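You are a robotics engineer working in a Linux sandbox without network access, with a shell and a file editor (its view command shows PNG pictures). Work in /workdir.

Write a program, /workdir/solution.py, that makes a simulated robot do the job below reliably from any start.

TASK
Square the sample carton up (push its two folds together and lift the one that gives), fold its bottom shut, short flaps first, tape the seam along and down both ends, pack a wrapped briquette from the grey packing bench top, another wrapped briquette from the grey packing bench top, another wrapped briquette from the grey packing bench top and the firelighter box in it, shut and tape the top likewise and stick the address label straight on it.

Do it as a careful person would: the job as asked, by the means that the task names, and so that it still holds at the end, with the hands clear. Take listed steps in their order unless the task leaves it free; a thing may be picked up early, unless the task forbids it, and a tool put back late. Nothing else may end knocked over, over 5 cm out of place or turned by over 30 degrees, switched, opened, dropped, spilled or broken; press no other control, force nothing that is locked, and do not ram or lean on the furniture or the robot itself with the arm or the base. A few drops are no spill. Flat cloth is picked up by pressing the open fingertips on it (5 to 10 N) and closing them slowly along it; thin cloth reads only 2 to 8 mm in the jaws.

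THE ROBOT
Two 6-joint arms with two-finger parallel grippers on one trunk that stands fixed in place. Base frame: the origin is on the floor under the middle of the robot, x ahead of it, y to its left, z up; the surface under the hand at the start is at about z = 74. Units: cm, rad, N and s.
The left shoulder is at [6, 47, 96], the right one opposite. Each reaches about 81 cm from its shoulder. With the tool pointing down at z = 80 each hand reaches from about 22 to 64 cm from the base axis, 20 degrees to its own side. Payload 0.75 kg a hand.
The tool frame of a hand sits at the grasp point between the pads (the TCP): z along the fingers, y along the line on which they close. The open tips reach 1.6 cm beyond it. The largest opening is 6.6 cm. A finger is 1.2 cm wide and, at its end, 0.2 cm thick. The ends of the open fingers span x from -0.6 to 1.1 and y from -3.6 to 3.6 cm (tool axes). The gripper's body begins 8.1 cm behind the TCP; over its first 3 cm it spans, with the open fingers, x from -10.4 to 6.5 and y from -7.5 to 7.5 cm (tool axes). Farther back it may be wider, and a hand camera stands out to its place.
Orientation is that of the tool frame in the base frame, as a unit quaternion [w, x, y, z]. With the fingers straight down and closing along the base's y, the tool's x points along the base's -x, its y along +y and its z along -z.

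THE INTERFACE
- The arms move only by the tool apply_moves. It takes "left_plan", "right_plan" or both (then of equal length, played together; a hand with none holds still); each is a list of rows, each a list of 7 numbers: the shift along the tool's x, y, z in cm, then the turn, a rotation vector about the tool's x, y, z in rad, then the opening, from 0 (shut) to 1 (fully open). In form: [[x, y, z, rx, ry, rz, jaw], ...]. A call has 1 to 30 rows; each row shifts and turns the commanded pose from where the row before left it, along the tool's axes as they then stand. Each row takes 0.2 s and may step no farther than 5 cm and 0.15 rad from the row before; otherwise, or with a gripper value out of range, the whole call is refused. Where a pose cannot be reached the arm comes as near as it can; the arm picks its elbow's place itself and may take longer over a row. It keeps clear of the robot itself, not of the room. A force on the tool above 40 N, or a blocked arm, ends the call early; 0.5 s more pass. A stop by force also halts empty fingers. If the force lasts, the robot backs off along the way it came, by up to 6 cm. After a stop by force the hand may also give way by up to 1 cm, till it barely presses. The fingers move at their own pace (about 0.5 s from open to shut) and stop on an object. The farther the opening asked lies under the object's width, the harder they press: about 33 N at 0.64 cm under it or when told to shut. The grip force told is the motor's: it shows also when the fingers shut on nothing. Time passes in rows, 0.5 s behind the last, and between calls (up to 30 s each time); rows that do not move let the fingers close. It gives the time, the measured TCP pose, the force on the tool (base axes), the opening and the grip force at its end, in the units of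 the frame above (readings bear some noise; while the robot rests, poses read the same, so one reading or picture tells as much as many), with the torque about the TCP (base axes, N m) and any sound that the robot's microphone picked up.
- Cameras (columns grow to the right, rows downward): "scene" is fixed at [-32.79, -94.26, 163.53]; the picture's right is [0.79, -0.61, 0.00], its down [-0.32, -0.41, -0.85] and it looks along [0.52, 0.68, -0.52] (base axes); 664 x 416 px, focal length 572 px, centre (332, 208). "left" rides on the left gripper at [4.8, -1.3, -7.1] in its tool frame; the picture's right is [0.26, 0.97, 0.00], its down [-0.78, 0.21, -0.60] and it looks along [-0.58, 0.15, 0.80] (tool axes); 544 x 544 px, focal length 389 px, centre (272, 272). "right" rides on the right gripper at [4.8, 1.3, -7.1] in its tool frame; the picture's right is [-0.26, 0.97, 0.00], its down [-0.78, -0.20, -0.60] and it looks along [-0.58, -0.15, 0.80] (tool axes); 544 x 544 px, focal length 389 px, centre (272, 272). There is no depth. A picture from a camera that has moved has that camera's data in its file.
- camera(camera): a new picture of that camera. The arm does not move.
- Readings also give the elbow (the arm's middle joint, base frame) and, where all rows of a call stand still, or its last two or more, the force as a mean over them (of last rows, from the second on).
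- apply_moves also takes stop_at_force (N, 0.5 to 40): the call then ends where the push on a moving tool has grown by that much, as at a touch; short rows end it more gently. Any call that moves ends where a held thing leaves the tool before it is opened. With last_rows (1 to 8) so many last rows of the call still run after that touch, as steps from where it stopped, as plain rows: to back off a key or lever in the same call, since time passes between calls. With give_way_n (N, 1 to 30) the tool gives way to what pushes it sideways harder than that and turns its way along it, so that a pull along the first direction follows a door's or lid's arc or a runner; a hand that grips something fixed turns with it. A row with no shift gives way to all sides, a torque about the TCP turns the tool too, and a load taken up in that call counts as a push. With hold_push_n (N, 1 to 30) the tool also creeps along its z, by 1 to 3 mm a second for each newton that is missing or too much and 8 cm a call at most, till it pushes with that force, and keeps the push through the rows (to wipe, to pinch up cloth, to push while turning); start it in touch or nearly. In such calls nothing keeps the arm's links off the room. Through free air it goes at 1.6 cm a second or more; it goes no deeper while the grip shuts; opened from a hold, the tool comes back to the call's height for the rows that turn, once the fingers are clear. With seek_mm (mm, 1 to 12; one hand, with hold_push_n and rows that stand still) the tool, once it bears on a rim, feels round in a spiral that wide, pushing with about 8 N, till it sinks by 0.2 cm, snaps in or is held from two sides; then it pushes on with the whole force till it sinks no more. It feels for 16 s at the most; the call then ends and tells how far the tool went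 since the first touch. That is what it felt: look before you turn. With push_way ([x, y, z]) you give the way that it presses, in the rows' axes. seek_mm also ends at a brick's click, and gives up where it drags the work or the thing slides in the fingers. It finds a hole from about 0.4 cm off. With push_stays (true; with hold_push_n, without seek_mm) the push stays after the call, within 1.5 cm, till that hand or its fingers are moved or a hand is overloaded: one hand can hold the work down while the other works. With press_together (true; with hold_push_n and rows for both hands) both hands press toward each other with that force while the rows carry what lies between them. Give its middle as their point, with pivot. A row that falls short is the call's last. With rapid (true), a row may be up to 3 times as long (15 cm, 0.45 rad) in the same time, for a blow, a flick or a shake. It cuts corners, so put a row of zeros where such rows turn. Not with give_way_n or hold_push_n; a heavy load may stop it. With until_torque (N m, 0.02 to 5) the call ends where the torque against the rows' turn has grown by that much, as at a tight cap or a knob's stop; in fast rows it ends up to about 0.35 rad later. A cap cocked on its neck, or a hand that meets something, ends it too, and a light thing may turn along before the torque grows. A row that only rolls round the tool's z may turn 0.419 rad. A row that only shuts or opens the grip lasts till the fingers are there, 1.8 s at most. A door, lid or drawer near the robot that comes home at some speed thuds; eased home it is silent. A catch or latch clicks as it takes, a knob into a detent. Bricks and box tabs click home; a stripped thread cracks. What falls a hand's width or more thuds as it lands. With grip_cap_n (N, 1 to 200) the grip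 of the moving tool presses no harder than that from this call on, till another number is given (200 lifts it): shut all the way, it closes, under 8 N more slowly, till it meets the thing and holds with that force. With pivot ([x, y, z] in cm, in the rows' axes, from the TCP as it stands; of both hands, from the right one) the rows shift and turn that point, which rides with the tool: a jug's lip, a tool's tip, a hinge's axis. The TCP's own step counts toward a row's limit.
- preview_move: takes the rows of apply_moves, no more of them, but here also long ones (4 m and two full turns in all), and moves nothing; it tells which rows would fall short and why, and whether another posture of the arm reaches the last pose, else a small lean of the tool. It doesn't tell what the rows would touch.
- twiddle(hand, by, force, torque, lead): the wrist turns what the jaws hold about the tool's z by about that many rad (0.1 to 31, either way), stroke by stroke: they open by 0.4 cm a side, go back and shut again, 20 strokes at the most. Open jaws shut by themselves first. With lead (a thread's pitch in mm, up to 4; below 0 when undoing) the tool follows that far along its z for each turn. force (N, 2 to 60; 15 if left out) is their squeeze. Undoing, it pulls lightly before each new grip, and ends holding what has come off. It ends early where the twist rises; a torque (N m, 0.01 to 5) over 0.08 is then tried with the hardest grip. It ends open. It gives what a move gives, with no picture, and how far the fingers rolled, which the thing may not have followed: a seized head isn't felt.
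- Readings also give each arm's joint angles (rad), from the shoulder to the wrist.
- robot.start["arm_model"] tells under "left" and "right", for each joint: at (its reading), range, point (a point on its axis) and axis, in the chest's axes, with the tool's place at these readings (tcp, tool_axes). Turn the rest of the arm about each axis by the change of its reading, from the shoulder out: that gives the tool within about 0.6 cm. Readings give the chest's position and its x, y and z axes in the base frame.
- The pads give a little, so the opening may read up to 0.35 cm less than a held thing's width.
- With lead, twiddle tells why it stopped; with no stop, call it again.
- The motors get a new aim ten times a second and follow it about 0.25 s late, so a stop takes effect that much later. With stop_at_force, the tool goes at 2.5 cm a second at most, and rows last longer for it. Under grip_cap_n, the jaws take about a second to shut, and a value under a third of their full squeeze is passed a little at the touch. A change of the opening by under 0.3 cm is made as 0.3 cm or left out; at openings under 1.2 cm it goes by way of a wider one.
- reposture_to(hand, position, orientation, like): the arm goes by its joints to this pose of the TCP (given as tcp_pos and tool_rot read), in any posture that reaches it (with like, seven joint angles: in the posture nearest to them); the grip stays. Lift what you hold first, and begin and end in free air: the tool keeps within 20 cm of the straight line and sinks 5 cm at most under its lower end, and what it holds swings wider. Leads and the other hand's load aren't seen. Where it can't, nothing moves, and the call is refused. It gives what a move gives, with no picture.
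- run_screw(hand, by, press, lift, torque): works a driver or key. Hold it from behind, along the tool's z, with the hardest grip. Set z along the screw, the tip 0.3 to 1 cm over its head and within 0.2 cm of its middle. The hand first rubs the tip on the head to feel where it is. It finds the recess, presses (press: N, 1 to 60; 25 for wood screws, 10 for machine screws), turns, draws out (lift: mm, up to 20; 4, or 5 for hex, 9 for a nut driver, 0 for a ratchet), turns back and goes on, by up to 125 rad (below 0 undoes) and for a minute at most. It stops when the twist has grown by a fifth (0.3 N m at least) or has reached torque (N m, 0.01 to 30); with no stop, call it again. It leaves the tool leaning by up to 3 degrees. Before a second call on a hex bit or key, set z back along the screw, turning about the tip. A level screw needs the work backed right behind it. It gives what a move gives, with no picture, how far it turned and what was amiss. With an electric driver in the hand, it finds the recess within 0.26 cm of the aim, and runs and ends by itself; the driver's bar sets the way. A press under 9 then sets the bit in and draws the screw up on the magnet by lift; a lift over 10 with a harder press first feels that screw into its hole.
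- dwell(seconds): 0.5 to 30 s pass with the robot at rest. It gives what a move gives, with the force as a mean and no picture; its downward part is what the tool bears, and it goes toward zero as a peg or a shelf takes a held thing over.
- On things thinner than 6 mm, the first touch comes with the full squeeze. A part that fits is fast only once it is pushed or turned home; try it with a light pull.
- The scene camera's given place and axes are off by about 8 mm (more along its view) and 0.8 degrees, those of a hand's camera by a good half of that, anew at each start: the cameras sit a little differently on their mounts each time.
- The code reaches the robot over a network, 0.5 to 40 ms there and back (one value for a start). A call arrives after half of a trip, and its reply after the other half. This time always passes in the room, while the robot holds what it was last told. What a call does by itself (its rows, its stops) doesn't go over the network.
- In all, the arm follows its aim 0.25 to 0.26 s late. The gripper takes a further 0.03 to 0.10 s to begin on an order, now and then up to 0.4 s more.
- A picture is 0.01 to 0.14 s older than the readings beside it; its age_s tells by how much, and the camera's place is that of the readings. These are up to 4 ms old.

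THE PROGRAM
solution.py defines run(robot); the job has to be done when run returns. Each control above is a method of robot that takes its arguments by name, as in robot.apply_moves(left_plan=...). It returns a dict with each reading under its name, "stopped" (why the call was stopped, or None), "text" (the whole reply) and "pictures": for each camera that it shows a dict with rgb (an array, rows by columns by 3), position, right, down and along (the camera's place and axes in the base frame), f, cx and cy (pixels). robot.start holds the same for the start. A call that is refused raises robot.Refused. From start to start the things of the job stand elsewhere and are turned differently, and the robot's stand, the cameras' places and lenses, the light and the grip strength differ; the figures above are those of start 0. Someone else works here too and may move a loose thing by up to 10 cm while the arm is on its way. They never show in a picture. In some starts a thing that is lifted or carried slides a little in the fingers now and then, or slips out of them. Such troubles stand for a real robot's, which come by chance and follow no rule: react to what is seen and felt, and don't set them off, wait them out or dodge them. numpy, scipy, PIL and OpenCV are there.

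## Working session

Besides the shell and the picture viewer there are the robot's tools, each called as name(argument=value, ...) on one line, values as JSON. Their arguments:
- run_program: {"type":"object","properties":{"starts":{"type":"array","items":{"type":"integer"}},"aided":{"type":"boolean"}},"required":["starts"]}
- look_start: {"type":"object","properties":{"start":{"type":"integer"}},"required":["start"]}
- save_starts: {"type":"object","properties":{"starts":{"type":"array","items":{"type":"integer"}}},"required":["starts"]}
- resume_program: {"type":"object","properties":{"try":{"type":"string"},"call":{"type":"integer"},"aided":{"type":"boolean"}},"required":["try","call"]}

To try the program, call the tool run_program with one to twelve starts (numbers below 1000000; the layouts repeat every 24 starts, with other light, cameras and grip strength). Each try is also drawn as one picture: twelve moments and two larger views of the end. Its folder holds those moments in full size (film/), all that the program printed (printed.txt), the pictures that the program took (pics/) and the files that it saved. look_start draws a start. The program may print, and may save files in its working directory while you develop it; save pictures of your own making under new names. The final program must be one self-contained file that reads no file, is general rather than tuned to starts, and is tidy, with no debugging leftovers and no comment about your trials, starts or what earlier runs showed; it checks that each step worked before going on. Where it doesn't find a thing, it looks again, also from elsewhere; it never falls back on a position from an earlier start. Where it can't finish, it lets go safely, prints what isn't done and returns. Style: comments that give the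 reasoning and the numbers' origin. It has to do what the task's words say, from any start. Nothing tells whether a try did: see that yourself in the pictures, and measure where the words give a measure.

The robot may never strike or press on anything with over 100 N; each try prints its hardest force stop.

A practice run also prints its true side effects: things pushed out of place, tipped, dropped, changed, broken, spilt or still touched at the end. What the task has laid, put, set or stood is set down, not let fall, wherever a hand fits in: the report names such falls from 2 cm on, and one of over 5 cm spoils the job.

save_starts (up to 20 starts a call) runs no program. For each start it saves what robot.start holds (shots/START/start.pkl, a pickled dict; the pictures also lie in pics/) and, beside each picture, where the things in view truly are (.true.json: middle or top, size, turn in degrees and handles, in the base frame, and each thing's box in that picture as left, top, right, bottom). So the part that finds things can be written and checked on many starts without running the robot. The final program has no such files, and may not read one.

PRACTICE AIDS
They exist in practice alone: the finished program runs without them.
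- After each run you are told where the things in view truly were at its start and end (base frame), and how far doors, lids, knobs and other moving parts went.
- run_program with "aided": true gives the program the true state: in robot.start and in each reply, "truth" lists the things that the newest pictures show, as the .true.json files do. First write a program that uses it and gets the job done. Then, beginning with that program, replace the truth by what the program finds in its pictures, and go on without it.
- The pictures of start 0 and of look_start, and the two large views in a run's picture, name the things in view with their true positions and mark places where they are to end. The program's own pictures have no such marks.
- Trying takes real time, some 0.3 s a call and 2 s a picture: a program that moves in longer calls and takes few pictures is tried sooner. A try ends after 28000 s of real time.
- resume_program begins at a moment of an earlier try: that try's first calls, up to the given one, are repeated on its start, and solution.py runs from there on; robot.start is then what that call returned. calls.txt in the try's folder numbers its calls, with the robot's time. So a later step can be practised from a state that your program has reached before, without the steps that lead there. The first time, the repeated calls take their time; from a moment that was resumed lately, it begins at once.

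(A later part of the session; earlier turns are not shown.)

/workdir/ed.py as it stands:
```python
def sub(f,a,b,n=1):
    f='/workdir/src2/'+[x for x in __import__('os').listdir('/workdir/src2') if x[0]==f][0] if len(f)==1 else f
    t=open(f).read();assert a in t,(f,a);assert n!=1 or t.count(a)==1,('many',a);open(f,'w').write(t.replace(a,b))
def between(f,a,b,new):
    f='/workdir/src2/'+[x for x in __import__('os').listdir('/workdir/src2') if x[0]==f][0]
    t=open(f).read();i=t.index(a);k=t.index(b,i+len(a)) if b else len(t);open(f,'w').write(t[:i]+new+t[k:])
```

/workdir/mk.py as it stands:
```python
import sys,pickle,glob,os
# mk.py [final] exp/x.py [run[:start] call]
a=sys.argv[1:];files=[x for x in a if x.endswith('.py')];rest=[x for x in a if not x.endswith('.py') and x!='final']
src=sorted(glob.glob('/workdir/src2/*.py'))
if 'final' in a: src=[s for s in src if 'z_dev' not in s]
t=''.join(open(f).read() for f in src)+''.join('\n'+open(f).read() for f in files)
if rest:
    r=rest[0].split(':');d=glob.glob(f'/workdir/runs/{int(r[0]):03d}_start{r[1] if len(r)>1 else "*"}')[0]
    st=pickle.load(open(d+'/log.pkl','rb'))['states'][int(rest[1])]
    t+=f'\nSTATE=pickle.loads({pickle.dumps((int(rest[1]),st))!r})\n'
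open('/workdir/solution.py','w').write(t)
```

```bash
cd /workdir; for s in 192 141 101 210; do echo "## $s"; grep -v -E "reposture|carton|briq" runs/107_start$s/out.txt | sed 's/^ *//' | cut -c1-200| paste -sd'|' | sed 's/cycle/\n/g; s/ lag / /g; s/h #/#/g'; done
```

```text
## 192
h unseen|h unseen|h unseen|h unseen|h unseen|h unseen|
|#141 tape gun [38.2 66.9 21.4] err [-0.7 -0.1 0.4]|#147 x-5.5 z0.8 3° F33 g2.18 [0.1 0.1 0.2]|#150 x-5.9 z1.4 -0° F33 g2.18 [0.3 0.4 1.0]|#157 x-6.4 z1.2 -0° F33 g2.18 [-0.1 -0.0 0.6]|in hand [0.2 0.7 -1.4] [-0.1 3.0 2.4]|#162 x-5.5 z0.9 3° F34 g2.18 [0.1 -0.0 0.2]|#167 tape gun [38.0 66.9 21.0] err [-0.7 -0.1 -0.0]|
|#170 tape gun [38.0 66.9 21.0] err [-0.7 -0.1 0.0]|#176 x-5.5 z0.9 3° F33 g2.18 [0.0 0.1 0.1]|#179 x-6.0 z1.6 0° F33 g2.18 [0.3 0.3 0.9]|#186 x-6.5 z1.4 0° F33 g2.18 [-0.2 -0.0 0.6]|in hand [0.2 0.8 -1.2] [-0.1 2.6 2.6]|#191 x-5.6 z1.0 3° F33 g2.18 [0.1 0.1 0.1]|#196 tape gun [37.9 66.9 20.6] err [-0.7 -0.0 0.6]|
|#199 tape gun [37.9 66.9 20.6] err [-0.7 -0.0 0.6]|#205 x-5.5 z1.0 3° F33 g2.18 [0.0 0.1 0.0]|#208 x-5.9 z1.6 -0° F33 g2.18 [0.3 0.3 0.9]|#215 x-6.4 z1.4 0° F33 g2.18 [-0.2 0.0 0.3]|in hand [0.3 0.7 -1.3] [-0.1 3.1 2.2]|#220 x-5.5 z1.1 3° F33 g2.18 [0.0 -0.0 0.0]|#225 tape gun [38.0 66.9 20.8] err [-0.7 -0.1 -0.2]
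## 141
h unseen|h unseen|h unseen|h unseen|h unseen|h unseen|
|#129 tape gun [44.7 68.5 -5.3] err [-0.1 0.0 -0.3]|#135 x-6.1 z1.0 3° F20 g2.18 [-0.0 0.1 0.0]|#138 x-6.1 z1.0 -1° F20 g2.18 [0.3 0.5 1.3]|#145 x-6.2 z0.7 -1° F20 g2.18 [-0.0 0.1 0.0]|in hand [0.3 0.8 -1.5] [-0.1 4.2 2.9]|#150 x-6.2 z1.1 3° F21 g2.18 [-0.2 0.2 -0.0]|#155 tape gun [44.7 68.3 -6.4] err [-0.1 0.1 -0.4]|
|#158 tape gun [44.7 68.3 -6.4] err [-0.1 0.1 -0.4]|#164 x-6.3 z1.1 3° F20 g2.18 [-0.3 0.1 -0.1]|#167 x-6.3 z1.2 -0° F19 g2.18 [0.3 0.4 1.2]|#174 x-6.3 z0.8 -0° F20 g2.18 [-0.2 0.1 0.7]|in hand [0.2 0.9 -1.2] [-0.1 3.6 3.0]|#180 x-6.2 z1.2 3° F20 g2.18 [-0.1 0.2 -0.0]|#185 tape gun [44.5 68.4 -6.3] err [-0.1 0.1 -0.3]|
|#188 tape gun [44.5 68.4 -6.2] err [-0.1 0.1 -0.2]|#194 x-6.0 z1.1 3° F20 g2.18 [-0.0 0.1 -0.1]|#197 x-6.1 z1.3 -1° F20 g2.18 [0.3 0.4 1.0]|#204 x-6.1 z0.9 -0° F20 g2.18 [-0.2 0.0 0.2]|in hand [0.3 0.9 -1.3] [-0.1 4.0 2.9]|#209 x-6.1 z1.2 3° F20 g2.18 [-0.2 0.3 -0.1]|#214 tape gun [44.8 68.2 -6.3] err [-0.1 0.1 -0.3]
## 101
h unseen|h unseen|h unseen|
|#121 tape gun [36.5 48.7 23.5] err [0.5 -0.5 -0.5]|#127 x-6.2 z1.0 3° F26 g2.17 [-0.0 0.1 -0.0]|#130 x-5.4 z0.7 2° F26 g2.17 [0.2 -0.0 0.4]|#137 x-6.1 z0.6 2° F26 g2.17 [-0.2 0.2 0.6]|in hand [0.6 0.5 -0.0] [-0.0 0.9 1.6]|#143 x-6.2 z1.1 3° F25 g2.17 [0.1 0.1 0.0]|#148 tape gun [36.5 48.5 24.6] err [0.4 -0.5 -0.4]|
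|#151 tape gun [36.5 48.5 24.6] err [0.4 -0.5 -0.4]|#157 x-6.2 z1.2 3° F26 g2.17 [0.0 -0.0 -0.1]|#160 x-5.3 z0.8 2° F26 g2.17 [0.0 -0.0 0.3]|#167 x-6.0 z0.6 3° F26 g2.17 [-0.2 0.2 0.3]|in hand [0.7 0.5 0.1] [-0.0 1.1 1.5]|#173 x-6.2 z1.1 3° F26 g2.17 [0.1 0.0 0.0]|#178 tape gun [36.6 48.6 24.8] err [0.5 -0.5 -0.2]|
|#181 tape gun [36.5 48.6 24.8] err [0.4 -0.5 -0.2]|#187 x-6.2 z1.2 3° F26 g2.17 [-0.0 0.1 -0.2]|#190 x-5.4 z0.8 2° F26 g2.17 [0.1 -0.0 0.2]|#199 x-6.0 z0.7 3° F25 g2.17 [-0.2 0.2 0.5]|in hand [0.7 0.5 0.2] [-0.0 0.9 1.6]|#205 x-6.1 z1.1 3° F25 g2.17 [0.1 0.1 -0.0]|#210 tape gun [36.6 48.6 24.5] err [0.4 -0.5 -0.5]
## 210
h unseen|h unseen|#93 x12.4 z13.9 -13° F0 g6.60 [0.3 0.0 0.2]|
|#99 tape gun [26.9 43.4 10.1] err [-0.1 -0.2 0.1]|#105 x-5.6 z1.0 3° F33 g2.17 [0.3 -0.0 -0.0]|#108 x-5.7 z1.1 1° F33 g2.17 [0.5 -0.0 0.5]|#115 x-5.8 z1.2 -0° F33 g2.17 [-0.0 0.0 0.7]|in hand [0.7 0.5 -0.6] [-0.0 2.9 1.8]|#123 x-5.7 z1.1 0° F33 g2.17 [0.2 -0.0 0.0]|#128 tape gun [26.9 43.3 11.2] err [-0.1 -0.2 0.2]|
|#131 tape gun [26.9 43.3 11.1] err [-0.1 -0.2 0.1]|#137 x-5.6 z1.1 3° F32 g2.17 [0.2 0.1 -0.1]|#140 x-5.6 z1.2 4° F33 g2.17 [0.5 -0.2 0.7]|#147 x-5.7 z1.3 4° F33 g2.17 [0.0 0.2 0.4]|in hand [0.6 0.6 0.7] [0.0 -0.6 1.9]|#154 x-5.7 z1.1 1° F33 g2.17 [-0.1 -0.1 -0.0]|#159 tape gun [27.2 43.3 10.9] err [-0.1 -0.2 -0.1]|
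|#162 tape gun [27.2 43.3 11.0] err [-0.1 -0.2 -0.0]|#168 x-5.5 z0.9 3° F33 g2.17 [0.4 -0.0 0.1]|#171 x-5.4 z1.0 1° F33 g2.17 [0.6 -0.1 0.7]|#178 x-5.7 z1.0 1° F33 g2.17 [0.1 0.1 0.7]|in hand [0.8 0.6 -0.5] [-0.0 2.3 1.9]|#185 x-5.4 z0.9 1° F33 g2.17 [0.2 -0.2 0.2]|#190 tape gun [27.1 43.4 10.9] err [-0.1 -0.2 -0.1]
```

```bash
cd /workdir && cat exp/o.py && wc -l src2/*.py && ls runs | tail -20
```

```text
def tr(j,tag):
    s=j.robot;s.camera(camera='scene');t=s.fresh.get('red tape gun')
    if not t: s.camera(camera='left');t=s.fresh.get('red tape gun')
    if not t: return print('  ',tag,'unseen')
    W=j.where('left');a,b=W.inv()@t['handles'][0],W.inv()@t['centre'];u=unit(b-a);at=a-u*a[0]/u[0]
    print(f"   {tag} #{s.n} x{a[0]:.1f} z{at[2]:.1f} {np.degrees(np.arcsin(u[2])):.0f}° F{j.reply['left_gripper_force']:.0f} g{j.opening('left'):.2f} lag",f1(j.lag('left')))
class Job(Job):
    def check_hold(s,hand): tr(s,'h');super().check_hold(hand)
def main(j):
    s=j.robot;s.verbose=False
    j.attempt('s',j.survey);j.attempt('m',j.make_room);j.park('right')
    c=Carton(j.standing(BOTTOM),90);c.flaps[BOTTOM][:]=52,84,52,84;j.world['flat']=j.world['carton'];j.note_carton(c)
    def cyc():
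        ih=j.take_gun(TACK);j.go(left=gun_way(c.lid,ih,AWAY[1:]));j.return_gun()
    for n in range(3): print('cycle');j.attempt('c',cyc)
   143 src2/a_geom.py
   180 src2/b_arm.py
   347 src2/c_bot.py
    72 src2/d_things.py
   210 src2/e_view.py
   276 src2/f_find.py
   160 src2/g_look.py
   231 src2/h_ways.py
   160 src2/i_hand.py
   775 src2/j_job.py
    71 src2/z_dev.py
  2625 total
104_start201
104_start202
104_start203
105_start192
105_start198
105_start201
105_start204
105_start205
105_start206
105_start207
105_start208
105_start209
105_start210
105_start211
105_start213
106_start207
107_start101
107_start141
107_start192
107_start210
```

```bash
cd /workdir && grep -n "gun" src2/[a-j]*.py | grep -n "def \|GUN_" | head -80
```

```text
4:src2/f_find.py:184:def resting(gun):
6:src2/f_find.py:186:    return gun + (BENCH - (gun @ np.vstack(GUN_SOLIDS + [(13, 2, -2.9)]))[:, 2].min()) * Z
7:src2/f_find.py:189:def fallen_gun(roll, pitch):
11:src2/f_find.py:215:def fit_held_gun(view, tool, in_hand):
15:src2/h_ways.py:176:def tipping_way(gun, hold, degrees, shift, turn, slope=0):
21:src2/h_ways.py:198:def gun_way(lid, in_hand, track):
23:src2/h_ways.py:203:        gun = placed(about(lid.y, tilt) @ axes(lid.y, x=-Z), GUN_ROLLER, roller)
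27:src2/i_hand.py:41:        self.arms[hand].haven = GUN_HAVEN if name == "tape gun" else None
43:src2/j_job.py:401:    def gun_hold(self, pose):
47:src2/j_job.py:408:    def roll_gun(self, gun):
60:src2/j_job.py:445:    def seek_gun(self):
66:src2/j_job.py:457:    def see_gun(self):
76:src2/j_job.py:471:    def pick_gun(self, aside=0):
82:src2/j_job.py:478:    def return_gun(self):
88:src2/j_job.py:489:    def take_gun(self, legs):
```

```bash
cd /workdir && sed -n 165,240p src2/f_find.py; sed -n 150,231p src2/h_ways.py
```

```text
    boxes=[((-4.5, -2.5, -1.5), (4.5, 2.5, 1.5))],
    spheres=[(u, v, 0, 1.5) for u in (-3, -1, 1, 3) for v in (-1, 1)])
# The gun lies on its side: x runs from the handle's middle to the head, y toward the tape roll.
TAPE_GUN = Kind(
    z=BENCH + 2.9, bearings=range(-180, 180, 6), colour="red", width=2.16,
    marks=[("red", 78, patch(6.3, 1.1, 1.5, (.3, 0))),
           ("red", 79.3, patch(0, 0, 1.5, (13.2, 2.5), 3.75))],
    solids=[brick((-5.75, -.95, -1.55), (7, .95, 1.55)), 3.63 * RING + vec(12.95, 2.7, 2.4)],
    boxes=[((-6, -1.2, -2), (8, 1.2, 2)), ((7.8, -3, -2.9), (18.6, 7.8, 2.9)),
           ((17, -4.9, -2.9), (24.3, 2, 2.6))],
    spheres=[*[(u, 0, 0, 2.3) for u in (-4, -1, 2)],
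             *[(13.3 + 2.6 * u, 2.4 + 2.6 * v, 0, 3.6) for u, v, _ in RING[::3]],
             *[(u, v, w, 1.4) for u, v in ((23, -3.6), (21, -1.5), (19.5, -3))
               for w in (-1.6, 1.6)]])
GUN_ROLL = np.vstack([5.5 * RING + vec(12.95, 2.7, w) for w in (-2.4, 2.4)])
GUN_SOLIDS = [np.vstack([GUN_ROLL] + [1.15 * RING + vec(23.1, -3.7, w) for w in (-2.4, 2.4)]),
              TAPE_GUN.solids[0]]  # the tape from the roll to the roller, and the handle


def resting(gun):
    """A pose of the gun, raised or lowered till it touches the bench."""
    return gun + (BENCH - (gun @ np.vstack(GUN_SOLIDS + [(13, 2, -2.9)]))[:, 2].min()) * Z


def fallen_gun(roll, pitch):
    """The gun as it may lie after a fall: on either side, or on edge with its handle's end down."""
    tilt = Pose(R=about(Y, -pitch) @ about(X, roll))
    z, tape = resting(tilt).p[2], tilt @ GUN_ROLL
    half = .45 * np.ptp(tape, 0)[:2]
    marks = [("red", z + 1, patch(6, 1.3, 1.5)),
             ("warm", z + tape[:, 2].mean() + 2, patch(*half, 2, tape.mean(0)))]
    return Kind(z, marks, range(-180, 180, 6), GUN_SOLIDS, "warm", tilt=tilt)


FALLEN_GUNS = [fallen_gun(0, 0), fallen_gun(90, 7), fallen_gun(180, 0), fallen_gun(-90, 22)]
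# The label lies on its dark feeder, and its -x end stands out over the feeder's front.
LABEL = Kind(
    z=BENCH + 7.5, bearings=range(-85, 86, 6), colour="light",
    marks=[("light", 81.5, patch(5.7, 3.8, 2))],
    solids=[brick((-5.7, -3.8, -.02), (5.7, 3.8, 0))],
    boxes=[((-3.5, -6, -7.5), (8.5, 6, 0)), ((-5.7, -3.8, -.3), (0, 3.8, .1))],
    spheres=[(u, v, w, 2) for u, w in ((-1.5, -1.5), (3, -4.5)) for v in (-2, 2)])
STUCK_LABEL = Kind(
    z=BENCH + 2 * LID, bearings=range(0, 180, 6), colour="pale",
    marks=[("pale", BENCH + 2 * LID, patch(5.7, 3.8, 1))], solids=LABEL.solids)
GOODS = ["first briquette", "second briquette", "third briquette", "firelighter box"]
KINDS = {"tape gun": TAPE_GUN, "label": LABEL, GOODS[3]: FIRELIGHTERS,
         **dict.fromkeys(GOODS[:3], BRIQUETTE)}


def fit_held_gun(view, tool, in_hand):
    """The gun's pose in the tool frame, from the outline of its tape roll, roller and handle.

    Between the pads it can slide and turn in their plane, and twist a little. Gives None if it has
    turned too far.
    """
    def pose(numbers):
        x, z, turn, twist = numbers
        return Pose((x, 0, z), about(Z, twist) @ about(Y, turn)) @ in_hand

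    numbers, share, _ = fit([view], lambda n: [tool @ pose(n) @ solid for solid in GUN_SOLIDS],
                            "warm", np.zeros(4), vec(.7, .5, 6, 3), (40, 24, 16, 10, 6, 4))
    return pose(numbers) if share > .35 and abs(numbers[2]) < 8 else None


def taped(views, lid):
    """Whether tape lies over the whole seam, and from its ends at least 3.5 cm down the walls.

    Its gloss can wash out its colour, so it is only asked to differ from the card beside it.
    """
    faces = [(Z, np.outer(np.linspace(-10, 10, 20), X))]
    faces += [(side * X, side * (LENGTH / 2 + BOARD) * X - np.outer(np.linspace(1.2, 3.5, 6), Z))
              for side in (-1, 1)]
    across = vec(-.9, -.3, .3, .9, -6, -5, 5, 6)[:, None, None] * Y
    for normal, line in faces:
        points, found = lid @ (line + across), np.zeros(len(line), bool)
    return {"left": [Aim(lid @ pose @ hold.pose, 0) for pose in poses]}


# The gun is held across the handle, next to its head, which is as near as the fingers get to its
# weight (3.5 N). The roller's radius is 1.15 cm.
GUN_HOLD = Aim(Pose((6, 0, 1), lean(-X, -3)), 5.5)
GUN_ROLLER, GUN_MIDDLE = vec(23.1, -3.7, 0), vec(11.5, 1, 0)
GUN_HAVEN = vec(40, 52, BENCH)  # the open bench before the left shoulder
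# The roller's tracks, as (along the seam, above its height on the lid, the gun's tilt ahead, force
# along, force up). Tape sticks from about 5 N on. Unrolling it makes the roller trail by over 1 cm,
# so it is lifted well past each edge before it presses again. Each leg ends with such a new press.
END = LENGTH / 2 + BOARD + 1.15
READY = ((9, 7, 28, 0, 0),)
TO_FAR_WALL = ((10, 0, 15, 1.5, -7), (13.5, 0, 18, 1.5, -2), (14.5, .5, 30, 1, 0),
               (14, .5, 72, 1, 0), (13.6, -2.9, 75, 0, -1), (END, -2.9, 75, 0, -1),
               (END, -2.9, 75, -5.5, -1))
TO_MIDDLE = ((8, 3.5, 35, 0, 0), (-1, 4, 25, 0, 0), (-1, 0, 25, 0, 0), (-1, 0, 25, 0, -7))
TO_NEAR_WALL = ((8, 3.5, 35, 0, 0), (0, 4, 25, 0, 0), (-13, 5, -5, 0, 0), (-14.7, 4, -35, 0, 0),
                (-14.2, -6.1, -35, 0, 0), (-END, -6.1, -35, 0, 0), (-END, -6.1, -35, 6.5, 0))
TO_LID = ((-END, -1.6, -35, 6.5, 1), (-12.6, -1.6, -35, 0, 1), (-12.8, 1.6, -20, 0, 1),
          (-9.3, 1.3, 5, 1, 0), (-9.3, 0, 5, 1, 0), (-9.3, 0, 5, 1, -7))
TACK, STRIP = (TO_MIDDLE, TO_FAR_WALL), (TO_NEAR_WALL, TO_LID, TO_FAR_WALL)
TAIL = -5.9  # the roller's height that gives the leaflet's 5 cm of tape down the far wall
AWAY = ((16, TAIL, 45, 0, 0), (20, 9, 45, 0, 0))


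def tipping_way(gun, hold, degrees, shift, turn, slope=0):
    """Roll the gun about its handle while the bench bears its head, and slide and turn it."""
    level = rotvec(axes(heading(bearing(gun.x)) - slope * Z, x=Z) @ axes(gun.x, x=Z).T)
    way = []
    for t in np.linspace(0, 1, 7):
        R = about(Z, t * turn) @ rot(t * level) @ gun.R @ about(X, t * degrees)
        way.append(resting(Pose(gun.p + t * shift, R)) @ hold.pose)
    return way


def swinging_way(grasp, shoulder, shift, way_round):
    """Swing the gun round on the bench till it lies across the arm, and tip it up by the wrist.

    The bench bears its head till its weight lies on one pad, and cannot turn it between the two.
    """
    ahead, way = heading(bearing(grasp.p + shift - shoulder)), [grasp]
    for degrees in (0, 15, 30, 45, 62):
        tool = Pose(grasp.p + shift, lean(ahead, degrees) @ about(Z, 90 * way_round))
        way.append(resting(tool @ GUN_HOLD.pose.inv()) @ GUN_HOLD.pose)
    return way


def gun_way(lid, in_hand, track):
    """The hand's way for a track of the roller; in_hand is the gun's pose in the tool frame."""
    way = []
    for along, up, tilt, push, lift in track:
        roller = lid @ (along, 0, up + 1.15)
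        gun = placed(about(lid.y, tilt) @ axes(lid.y, x=-Z), GUN_ROLLER, roller)
        tool = gun @ in_hand.inv()
        aim = Aim(tool, 0, push * lid.x + lift * Z, in_hand @ GUN_ROLLER)
        aim.push += Aim(tool, 0, 3.5 * Z, in_hand @ GUN_MIDDLE).push
        # The pads twist by 3.5 degrees for each N m.
        aim.pose = tool.turned(about(lid.y, .035 * aim.push[3:] @ lid.y), tool.p)
        way.append(aim)
    return way


def nip(label, way_round, swing, along=0.0, up=0.0, slope=20, gap=None):
    """The fingertips above and below a label's pose, 1 cm in from its end.

    `swing` turns the hand in the plane of its pads, which makes no difference to the label.
    """
    R = axes(label.x * cos(slope) - Z * sin(slope), y=way_round * Z) @ about(Y, way_round * swing)
    return Aim(placed(R, (TOE + HEEL) / 2, label @ (along - 4.7, 0, up)), gap)


def peeling_way(*how):
    return [nip(*how, -2.5, 1.1, 24, 3), nip(*how, 0, 0, 23),
            *[nip(*how, *at, gap=0) for at in ((0, 2.5), (-1, 4), (-3, 6), (-5, 9))]]


def laying_way(*how):
    """The label hangs by 34 degrees, so its far end sticks first; the hand swings round that."""
    return [*[nip(*how, *at, gap=0) for at in
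              ((1.7, 10), (1.7, 6.5), (1.5, 5), (.7, 3.5, 22), (.2, 2, 25), (0, 1, 27))],
            *[nip(*how, *at, 27, 1.2) for at in ((0, 1.3), (-5.3, 1.3), (-6, 5))]]
```

```bash
cd /workdir && sed -n 395,600p src2/j_job.py
```

```text
        options = [*product((-4, -6, -8), (55, 45, 38, 32), (40, 50, 57), (0, 25, -25)),
                   *product((-9.3,), (38, 32, 26), (57, 64), (0, -25))]  # at the end of its reach
        with self.keeping_out(block(lid, (-24, -3.5, -6), (20, 3.5, 32))):
            chosen = self.plan("hold the carton", options, ways, .6, -1, touch=("carton",))
        self.follow(chosen, step=.7)

    def gun_hold(self, pose):
        """The hold on the gun, off by the few degrees that keep the wrist's roll from its ends."""
        turn, = self.choose("grasp the tape gun", [(0,), (4,), (-4,), (8,), (-8,)],
                            lambda turn: {"left": grasp_way(pose, twisted(GUN_HOLD, turn))},
                            .8, ignore=("tape gun",), touch=("bench",))
        return twisted(GUN_HOLD, turn)

    def roll_gun(self, gun):
        """Draw the fallen gun toward its place, with a quarter turn toward its proper side.

        From its wrong side it has to be stood right on its edge, with the handle raised to make
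        room for the gripper. From an edge it tips over by itself after some 30 degrees. Where only
        a slanting hand reaches it, it is just drawn nearer.
        """
        home, flipped = self.gun_home, gun.z[2] < -.5
        across = heading(bearing(gun.p - self.arms["left"].shoulder) - 90)
        turn = (bearing(home.x) - bearing(gun.x) + 180) % 360 - 180

        def ways(degrees, slant, along, way_round, part, aside):
            R = about(across, slant) @ lean(way_round * heading(bearing(gun.x)), 0)
            hold = Aim(gun.inv() @ Pose(gun @ (along, 0, 0) + .7 * Z, R), 5)
            way = tipping_way(gun, hold, degrees, part[0] * (home.p - gun.p) + aside * Y,
                              part[1] * turn, .22 * (degrees < -90))
            off = (Aim(way[-1] + (8 + along) * way_round * way[-1].x, 3) if degrees < -90 else
                   Aim(way[-1].back(6), 5))
            return {"left": grasp_way(gun, hold) + way[1:] + [off]}

        parts = (1, 1), (.5, .5), (.8, 0), (.2, .2)  # of the way home, and of the turn
        options = list(product((3, 0, -3), (-1, 1), parts, (0, -4, 4, 8)))
        for roll in ((-97 if flipped else -58 * round(gun.y[2]), 0), (0, 15), (0, 30), (0, 45)):
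            with contextlib.suppress(Trouble):
                way = self.plan("roll it", options, partial(ways, *roll), .4, -.5,
                                ignore=("tape gun",), touch=("bench",))["left"]
                break
        else:
            raise Trouble("the fallen tape gun is out of reach")
        self.begin({"left": way})
        self.go(rest=2, left=way[1])
        self.grip("left", 0)
        self.go(step=1, turn=.05, left=way[2:-1])
        self.grip("left", way[-1].gap)
        self.go(step=1, left=way[-1])
        self.note("tape gun", way[-2] @ way[1].pose.inv() @ gun)

    def seek_gun(self):
        """The gun's pose after a fall, or None. On its tape roll it may have run a long way."""
        last, views = self.things.get("tape gun", self.gun_home) @ (7, 0, 0), []
        round_carton = self.spot @ vec((14, -16, 0), (26, 4, 0), (-4, -20, 0))
        for p in (last, self.gun_home.p, *round_carton):
            views += [self.look("left", p, p + eye) for eye in ((-10, -8, 38), (-14, 8, 34))]
            merit, _, gun = max((kind.likeliest(views, self.free_cells("tape gun", 0))
                                 for kind in FALLEN_GUNS), key=lambda match: match[0])
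            if merit > .8:
                return gun
        return None

    def see_gun(self):
        """Find the gun. If it has fallen, first roll it to where it can be taken up again."""
        for _ in range(6 * self.gun_fell):
            gun = self.seek_gun()
            if not gun:
                break
            self.note("tape gun", gun)
            with contextlib.suppress(Trouble):
                self.gun_fell = not (gun.z[2] > .5 and self.gun_hold(gun))
            if not self.gun_fell:
                break
            self.roll_gun(gun)
        self.see("tape gun", "left")

    def pick_gun(self, aside=0):
        """Take the gun up, to be laid down later at its own place or so far to the left of it."""
        self.see_gun()
        self.pick("left", "tape gun", self.gun_hold(self.things["tape gun"]))
        place = self.gun_home + aside * Y
        self.held["left"] = "tape gun", self.gun_hold(place), place

    def return_gun(self):
        """See that the gun lies at its own place, even if it has slipped on the way."""
        for _ in range(3):
            if "left" in self.held:
                self.put("left", self.held["left"][2])
            self.see_gun()
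            if apart(self.things["tape gun"], self.gun_home) < 3.5:
                return
            self.pick_gun()
        raise Trouble("the tape gun does not come to lie at its place")

    def take_gun(self, legs):
        """Hold the gun over the seam. Gives its pose in the hand, as the other hand sees it."""
        if "left" not in self.held:
            self.pick_gun()
        lid, in_hand = self.carton.lid, GUN_HOLD.pose.inv()
        self.begin({"left": gun_way(lid, in_hand, sum(legs, READY) + AWAY)})
        self.go(left=gun_way(lid, in_hand, READY))
        view = self.look("right", lid @ (10, 0, 16), lid @ (-26, -3, 17))
        self.check_hold("left")
        view.mask(load=False)
        in_hand = fit_held_gun(view, self.where("left"), in_hand)
        if not in_hand:
            self.gun_swings = True
            raise Trouble("the tape gun has turned in the fingers")
        self.burden("left", "tape gun", Aim(in_hand.inv()))
        return in_hand

    def roll_tape(self, in_hand, legs):
        """Roll the tape along the legs and down the far wall, cut it, and lift both hands off."""
        lid, pressing = self.carton.lid, ()

        def roll(*track, rest=0, times=1):
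            track = [(*point[:3], *np.multiply(times, point[3:])) for point in track]
            self.go(step=.7, rest=rest, left=gun_way(lid, in_hand, track))
            self.check_hold("left")

        def drop():
            """How far the roller is under its aim. Pressing on a wall twists the gun and pries a
            weak grip open; the roller then sinks by 11 times what the pads part."""
            return self.lag("left")[2] + 11 * (self.opening("left") - TAPE_GUN.width)

        for leg in legs:
            (along, up, *how), least = leg[0], 1.5 if pressing and drop() > 1.2 else 1
            for times in (least, least + .4, 2.2):  # tape that has stuck is heard to unroll
                if times > least:
                    roll(leg[0], *pressing, times=0)
                roll(*pressing * 2, leg[0], times=times)
                if not pressing or "rip" in self.heard:
                    break
            if up < 0:  # the tape tears if it leaves the wall over 2 cm before the edge
                roll((along, up + np.clip(drop() - .6, 0, 2.2), *how), times=times)
            roll(*leg[1:], rest=2)
            # The hand's lag tells where the card really is, and 1 cm makes 4 N.
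            pressing, normal = leg[-1:], lid.x if leg[-1][1] else Z
            lid = lid - normal * np.clip(self.lag("left") @ normal, -.8, .8)
        roll((END, -4, *pressing[0][2:]))
        # Too low, the tape roll would meet the carton's edge before the blade cuts.
        up = min(TAIL + drop(), -4)
        roll((END, up, *pressing[0][2:]))
        # Tilting the gun back brings its blade onto the tape, at about 42 degrees.
        for tilt in range(53, 30, -3):
            roll((END, up, tilt, -3, 0))
            if "snap" in self.heard:
                break
        roll(*AWAY, rest=3)
        self.go(step=1, right=[self.aim("right") + up * Z - back * lid.x
                               for up, back in ((0, 0), (1.5, 0), (6, 2.5))])

    def tack(self, end):
        """One hand cannot hold the flaps shut and keep out of the gun's lane as well. So a first
        piece of tape, over the seam's far half, holds them for the long one."""
        self.stand(end)
        in_hand = self.take_gun(TACK)
        self.hold_seam()
        self.roll_tape(in_hand, TACK)
        self.see_carton()
        if min(self.carton.flaps[end][::2]) < 80:
            raise Trouble("the tape does not hold the flaps")

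    def tape(self, end):
        """One strip up the near wall, along the whole seam and down the far wall."""
        self.stand(end)
        in_hand = self.take_gun(STRIP)
        self.hold_side()
        self.roll_tape(in_hand, STRIP)
        self.attempt("put the tape gun back", self.return_gun)
        views, lid = self.see_carton(), self.carton.lid
        for aside in (0, 6, None):  # a finger may hide an end
            if taped(views, lid):
                return
            if aside is not None:
                views += [self.look(hand, lid @ (14 * side, aside, -7),
                                    lid @ (25 * side, 7 * side, 15))
                          for hand, side in zip(HANDS, (1, -1))]
        raise Trouble("the tape is not all along the seam and down both ends")

    # -- packing

    def pack(self, n):
        """Only the left hand reaches into the carton; the right lays out for it what is too far."""
        waiting = [name for name in (GOODS[:3] if n < 3 else GOODS) if name not in self.packed]
        name = max(waiting, key=lambda name: self.things[name].p[1] if name in self.things else -99)
        self.stand(TOP)
        for fallen in waiting:  # what slipped from the hand over the carton has landed in it
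            pose = self.things.get(fallen)
            if pose and (abs(self.carton.lid.inv() @ pose.p) < (10, 6, 11)).all():
                self.note(fallen, None)
                return self.packed.append(fallen)
        ways = partial(packing_ways, self.carton.lid, n)
        # Inside the carton the gripper's mount has to lean out over a long wall.
        rooms = [self.roomiest([(hold, 90), (hold, -90)], ways, 1, -.3, poke=("bench", "carton"))
                 for hold in all_holds(name, ((20, 3), (15, 2.5), (20, 2.5), (15, 2)), [0])]
        options = [option for _, option in sorted(rooms, key=lambda found: -found[0]) if option]

        def first_fit(pose):
            return next((how for how in options if self.fits("left", name, pose, how[0])), None)

        self.see(name, self.nearer_hand(name))
        if not first_fit(self.things[name]):
            self.shift(name, (place for place in self.places(name, vec(29, 0, 0), [])
                              if first_fit(place - .7 * Y) and first_fit(place + .7 * Y)))
            self.see(name, "left")
```

```bash
cd /workdir && cat src2/i_hand.py
```

```text
# ----------------------------------------------------------------------------------------------
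# Picking things up and setting them down
# ----------------------------------------------------------------------------------------------

def holds(degrees, along, roll, gap):
    """Aims on a briquette or the box, both ways round: leaning along it, off its middle, rolled."""
    return [Aim(Pose(R=about(X, roll)) @ Pose((side * along, 0, .7), lean(side * X, degrees)), gap)
            for side in (1, -1)]


def all_holds(name, leans, rolls):
    """Where the fully open jaws have no room, 1.4 cm more than the thing's width must do."""
    return [hold for gap in (OPEN, KINDS[name].width + 1.4) for roll in rolls for grasp in leans
            for hold in holds(*grasp, roll, gap)]


def twisted(hold, degrees):
    return Aim(hold.pose @ Pose(R=about(Z, degrees)), hold.gap)


def grasp_way(pose, hold):
    return [Aim((pose @ hold.pose).back(off), hold.gap) for off in (7, 0)]


class Handler(Looker):
    """Grasps and carries the loose things, and gets the hands free again after trouble."""

    def __init__(self, robot):
        super().__init__(robot)
        self.held = {}  # for each hand that holds a thing: its name, the hold, where it came from
        self.gun_fell = False
        self.gun_swings = False  # whether the grip has proved too weak to lift the gun level

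    def burden(self, hand, name=None, hold=None):
        """Count a thing in with a hand's hull, or with no name take it off."""
        spheres = np.zeros((0, 4)) if name is None else KINDS[name].spheres
        centres = (hold.pose if hold else Pose()).inv() @ spheres[:, :3]
        self.arms[hand].load = np.column_stack([centres, spheres[:, 3]])
        self.arms[hand].haven = GUN_HAVEN if name == "tape gun" else None

    def fits(self, hand, name, pose, hold, room=.4):
        """Whether the hand has room to take a thing at this pose, or to let go of it."""
        ways = {hand: grasp_way(pose, hold)}
        return self.rate(ways, room, ignore=(name,), poke=("bench",))[0] > room

    def grips(self, hand):
        width = KINDS[self.held[hand][0]].width  # a box that has fallen on its side is 2.9 cm wide
        most = OPEN if len(self.arms[hand].load) else width + .7  # once lifted, it may pry the jaws
        return min(width, 2.9) - .7 < self.opening(hand) < most

    def check_hold(self, hand):
        if not self.grips(hand):
            raise Trouble(f"the {self.held[hand][0]} is not in the hand")

    def lifting_way(self, name, pose, hold):
        """Level, the gun's weight all but turns it in the fingers. So it is tipped up first."""
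        arm = self.arms["left"]

        def swung(shift, way_round):
            way = swinging_way(pose @ hold.pose, arm.shoulder + arm.shift, shift, way_round)
            return {"left": way + [way[-1] + 8 * Z]}

        def tipped(degrees, aside, turn):
            way = tipping_way(pose, hold, degrees, aside * Y, turn)
            return {"left": way + [way[-1] + 10 * Z]}

        if name == "tape gun":
            shifts = sorted(vec(*product(range(-9, 13, 3), range(-10, 11, 2), [0])), key=norm)
            with contextlib.suppress(Trouble):
                return self.plan("swing the tape gun round", product(shifts, (1, -1)), swung, .6,
                                 touch=("bench",))["left"]
            if self.gun_swings:  # tipped as it lies, it has a longer way through the air
                options = product((65, -65), (0, 4, -4, 8), (0, 25, -25))
                return self.plan("tip the tape gun", options, tipped, 1, -1,
                                 touch=("bench",))["left"]
        return grasp_way(pose, Aim(hold.pose))[::-1]

    def pick(self, hand, name, hold):
        """Lift a thing, after a last look from 7 cm off: it may have been moved meanwhile."""
        kind, pose = KINDS[name], self.things[name]
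        self.begin({hand: grasp_way(pose, hold)})
        self.wait(.5)
        now, share = kind.refine([self.shoot(hand)], pose.p, bearing(pose.x))
        if share < .3 or norm(now.p - pose.p) > 2.2:
            raise Trouble(f"the {name} is no longer where it was")
        self.go(step=1.5, rest=2, **{hand: grasp_way(now, hold)})
        self.held[hand] = name, hold, now
        self.grip(hand, 0)
        self.check_hold(hand)
        self.note(name, None)
        # Lifted level, the gun swings round in a grip of under 27 N.
        self.gun_swings |= name == "tape gun" and self.reply["left_gripper_force"] < 27
        self.burden(hand, name, hold)
        self.go(step=1, **{hand: self.lifting_way(name, now, hold)})
        self.check_hold(hand)

    def let_go(self, hand, spare):
        """Open by just so much, lest a finger push the thing or its neighbours."""
        name = self.held.pop(hand)[0]
        self.burden(hand)
        self.grip(hand, min(KINDS[name].width + spare, OPEN))

    def put(self, hand, pose):
        name, hold, _ = self.held[hand]
        self.follow({hand: self.lifting_way(name, pose + .1 * Z, hold)[::-1]}, step=1.2, rest=2)
        self.check_hold(hand)
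        self.let_go(hand, 1.4)
        self.note(name, pose)
        self.go(**{hand: self.aim(hand).back(7)})

    def places(self, name, near, keep_out):
        """Free places for a thing, the nearest first, well inside the bench since it may roll."""
        free = self.usable & (MAP[..., 0] > self.front + 2.5)
        free &= away_from(self.boxes(name) + keep_out, 4.6)
        cells = MAP[::3, ::3][(free & (MAP[..., 0] > self.front + 6))[::3, ::3]]
        for p in cells[np.argsort(norm(cells - near * vec(1, 1, 0)))]:
            for degrees in (-30, 0, -60, 30):
                ends = p + np.outer((-1, 1), 4 * heading(degrees))
                ends = np.int32((ends - MAP[0, 0]) / CELL + .5)
                if (ends[:, :2] < free.shape).all() and free[ends[:, 0], ends[:, 1]].all():
                    yield flat(p, degrees, KINDS[name].z)

    def shift(self, name, places):
        """Move a thing to the first of the places at which one of the hands can set it down."""
        options = all_holds(name, ((0, 0), (15, 0), (30, 0), (15, -3), (15, 3)),
                            (0, 10, -10, 20, -20, 30, -30))
        now = self.things[name]
        for room in (.5, .1, -.3):  # the hull is a little larger than the hand
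            grasps = [(hand, hold) for hand in HANDS for hold in islice(
                (hold for hold in options if self.fits(hand, name, now, hold, room)), 6)]
            if grasps:
                break
        for place in places if grasps else ():
            for (hand, hold), pose in product(grasps, (place, place @ Pose(R=about(Z, 180)))):
                reach = norm((pose.p - self.arms[hand].shoulder)[:2])
                if reach < 58 and self.fits(hand, name, pose, hold, room):
                    self.pick(hand, name, hold)
                    return self.put(hand, pose)
        raise Trouble(f"there is no room to move the {name}")

    def nearer_hand(self, name):
        return "left" if name in self.things and self.things[name].p[1] > 0 else "right"

    def recover(self):
        """After trouble: stop pressing, put back what is held, and get the hands clear."""
        slipped = "left the tool" in str(self.reply.get("stopped"))
        for hand in HANDS:
            self.settle(hand)
        for hand, (name, hold, origin) in list(self.held.items()):
            if self.grips(hand) and not slipped:
                self.put(hand, origin)
            else:  # it will be looked for under the hand
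                lost = self.where(hand) @ hold.pose.inv()
                self.note(name, flat(lost.p, bearing(lost.x), origin.p[2]))
                self.gun_fell |= name == "tape gun"
                self.let_go(hand, OPEN)
        for hand in HANDS:
            self.retreat(hand)
```

```bash
cd /workdir && cat > tmp/e1.py <<'E'
from ed import *
sub('f','abs(numbers[2]) < 8','abs(numbers[2]) < 10')
E
PYTHONPATH=. python3 tmp/e1.py; echo "ATTEMPTS=4" > exp/o.py; ./m; cat simall; (time bash simall) 2>&1 | tail -32
```

```text
export PYTHONHASHSEED=0; (./py sim.py 24 25 26 27 28 53 30 31 56 33 58 > tmp/o1 2>&1 &  ./py sim.py 59 60 61 39 64 65 67 44 69 70 71 86 90 105 > tmp/o2 2>&1; wait); cat tmp/o1 tmp/o2 | grep -Ev "\] \[30 (0|-1|-2) "
  #597 LABEL [0.0 3.0 0.0]
END 603 124.5
END hash 705206
#### start 86
   spot [37.0 20.0 66.0]
   shift first [27 -6] [26 -28 180]
   slow make room 12
  #578 LABEL [0.0 3.0 0.0]
  #589 LABEL [0.0 3.0 0.0]
END 595 123.6
END hash 737739
#### start 90
   spot [37.0 20.0 66.0]
   shift third [27 -12] [26 -34 180]
   slow make room 12
  #577 LABEL [0.0 3.0 0.0]
  #589 LABEL [0.0 3.0 0.0]
END 595 125.6
END hash 714116
#### start 105
   spot [34.0 26.0 72.0]
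   shift third [34 2] [34 -1 0]
   drag [29 26 110] [29 29 110]
   drag [29 29 110] [33 31 81]
  #584 LABEL [0.0 3.0 0.0]
  #595 LABEL [0.0 3.0 0.0]
END 601 122.1
END hash 547700

real	5m5.765s
user	9m10.681s
sys	0m1.415s
```

```bash
cd /workdir && (time ./py fz.py 59,95,174,234) 2>&1 | tail -12; cat d2.py | head -60
```

```text
#### seed 174 layout 9
  #594 LABEL [0.0 3.0 0.0]
  #605 LABEL [0.0 3.0 0.0]
END 611 122.1
#### seed 234 layout 9
  #600 LABEL [-0.0 3.0 0.0]
  #612 LABEL [0.0 3.0 0.0]
END 618 136.6

real	1m39.904s
user	1m38.833s
sys	0m0.242s
import glob,pickle,sys,json
from PIL import Image,ImageDraw
for _f in sorted(glob.glob('/workdir/src2/*.py'))+['/workdir/exp/dv.py']: exec(compile(open(_f).read(),_f,'exec'))
def load(run,st='*'):
    return pickle.load(open(glob.glob(f'/workdir/runs/{int(run):03d}_start{st}')[0]+'/log.pkl','rb'))
def sheet(ims,cols,name='a.png',scale=1.,labels=None):
    ims=[cv2.resize(np.ascontiguousarray(i),None,fx=scale,fy=scale,interpolation=cv2.INTER_AREA if scale<1 else cv2.INTER_CUBIC) for i in ims]
    h=max(i.shape[0] for i in ims);w=max(i.shape[1] for i in ims);S=np.zeros((h*-(-len(ims)//cols),w*cols,3),np.uint8)
    for k,i in enumerate(ims):
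        if i.ndim==2: i=np.dstack([i]*3)
        if labels: cv2.putText(i,str(labels[k]),(3,14),0,.5,(0,255,0),1)
        S[k//cols*h:k//cols*h+i.shape[0],k%cols*w:k%cols*w+i.shape[1]]=i
    Image.fromarray(S).save('/workdir/tmp/'+name)
class Fake:
    class Refused(Exception): pass
def jobat(run,call,st='*'):
    L=load(run,st);r=Fake();r.start=[x[2] for x in L['log'] if x[0]<=call][-1]
    j=object.__new__(globals().get('Job',Mover));Mover.__init__(j,r);j.__dict__.update(unplain(L['states'][call]));return j
def mkviews(run,st,j=None,sel=None):
    L=load(run,st);V=[]
    arms=j.arms if j else unplain(L['states'][max(L['states'])])['arms']
    for p in L['pics']:
        h=p['cam']
        if h=='scene' or (sel and not sel(p)): continue
        r=p['read'];q=lambda h:np.delete(r[h+'_joint angles'],2);o=OTHER[h]
        if arms[h].camera is None: arms[h].camera=arms[h].tool(q(h),False).inv()@Pose(p['position'],axes(p['along'],x=p['right']))
        v=View(p,arms[h],q(h),r[h+'_finger_gap'],arms[o].spheres(q(o),r[o+'_finger_gap']));v.truth=p['truth'];v.n=p['n'];v.pic=p;V.append(v)
    return V
def masked(v):
    im=v.rgb.copy();im[cv2.morphologyEx(v.free,cv2.MORPH_GRADIENT,np.ones((3,3)))>0]=(0,255,0);return np.clip(im,0,255).astype(np.uint8)
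def prep(V):
    arms=[[v.arm for v in V if v.arm.hand==h][0] for h in HANDS]
    for a in arms:
        a.mount=a.camera;T=np.hstack([v.tones()[:2,v.free>0][:,::50] for v in V[:6] if v.arm is a]);a.cast=np.median(T[:,T[0]<np.median(T[0])],1)
    return arms
def truths(V):
    T={};B={}
    for v in V:
        for t in v.truth or []:
            if t['name']=='wrapped briquette': B[tuple(t['centre'])]=t
            else: T[t['name'].replace('sample carton ','')]=t
    return T,list(B.values())
def draw(v,solids,im=None,col=(255,0,255)):
    im=masked(v) if im is None else im
    for s in solids: cv2.polylines(im,[cv2.convexHull(np.int32((v.project(s)*8).round()))],True,col,1,cv2.LINE_AA,3)
    return im
def calviews(run,st):
    import os
    f=f'/workdir/tmp/cv{run}_{st}.pkl';V=mkviews(run,st);arms=prep(V)
    for v in V:
        T=Pose(v.pic['position'],axes(v.pic['along'],x=v.pic['right']))@v.arm.mount.inv();v.q=v.arm.solve(T.p[None],T.R[None],v.q[3])[0];v.place()
    if os.path.exists(f):
        A,x=pickle.load(open(f,'rb'))
        for a,b in zip(arms,unplain(A)): a.__dict__.update(b.__dict__)
        for v in V: v.place();v.mask()
    else:
        x=calibrate(arms,V,find_flat_carton(V[:6]))[0];pickle.dump((plain(arms),x),open(f,'wb'))
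    T,B=truths(V);C=truecarton(T);F=flat(x[:2],x[2],0)@flat(C.pose.p,bearing(C.pose.x),0).inv()
    return V,T,B,F,x[:3]
def ortho(V,frame,a,b,res=.1):
```

```bash
cd /workdir && cat tmp/o1 tmp/o2 | grep -Ei "####|fail|trouble|error|!!|END [0-9]" | tr '\n' ' ' | sed 's/####/\n/g'; for f in src2/[a-j]*.py; do awk -v f=${f:5:1} 'length>100{print f":"NR": "$0}' $f; done; python3 mk.py final; python3 tmp/same.py | tail
```

```text
 start 24 END 629 134.7 
 start 25 END 604 135.8 
 start 26 END 604 136.8 
 start 27 END 603 125.5 
 start 28 END 597 131.8 
 start 53 END 603 122.7 
 start 30 END 609 141.3 
 start 31 END 610 114.9 
 start 56 END 605 124.9 
 start 33 END 599 136.6 
 start 58 END 595 137.0 
 start 59 END 592 125.9 
 start 60 END 615 117.2 
 start 61 END 594 145.7 
 start 39 END 597 127.0 
 start 64 END 604 117.4 
 start 65 END 595 129.4 
 start 67 END 595 130.9 
 start 44 END 605 140.3 
 start 69 END 604 122.7 
 start 70 END 599 127.8 
 start 71 END 603 124.5 
 start 86 END 595 123.6 
 start 90 END 595 125.6 
 start 105 END 601 122.1 @@ -1739,0 +1850,5 @@
+        if self.laying:
+            hand, peeling, _ = self.laying
+            self.follow({hand: peeling[::-1]}, step=0.5)
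+            self.burden(hand)
+            self.laying = None
@@ -1749 +1864 @@
-            except (Trouble, self.robot.Refused) as trouble:
+            except (Trouble, self.robot.Refused, ValueError) as trouble:
unused ['run']
```

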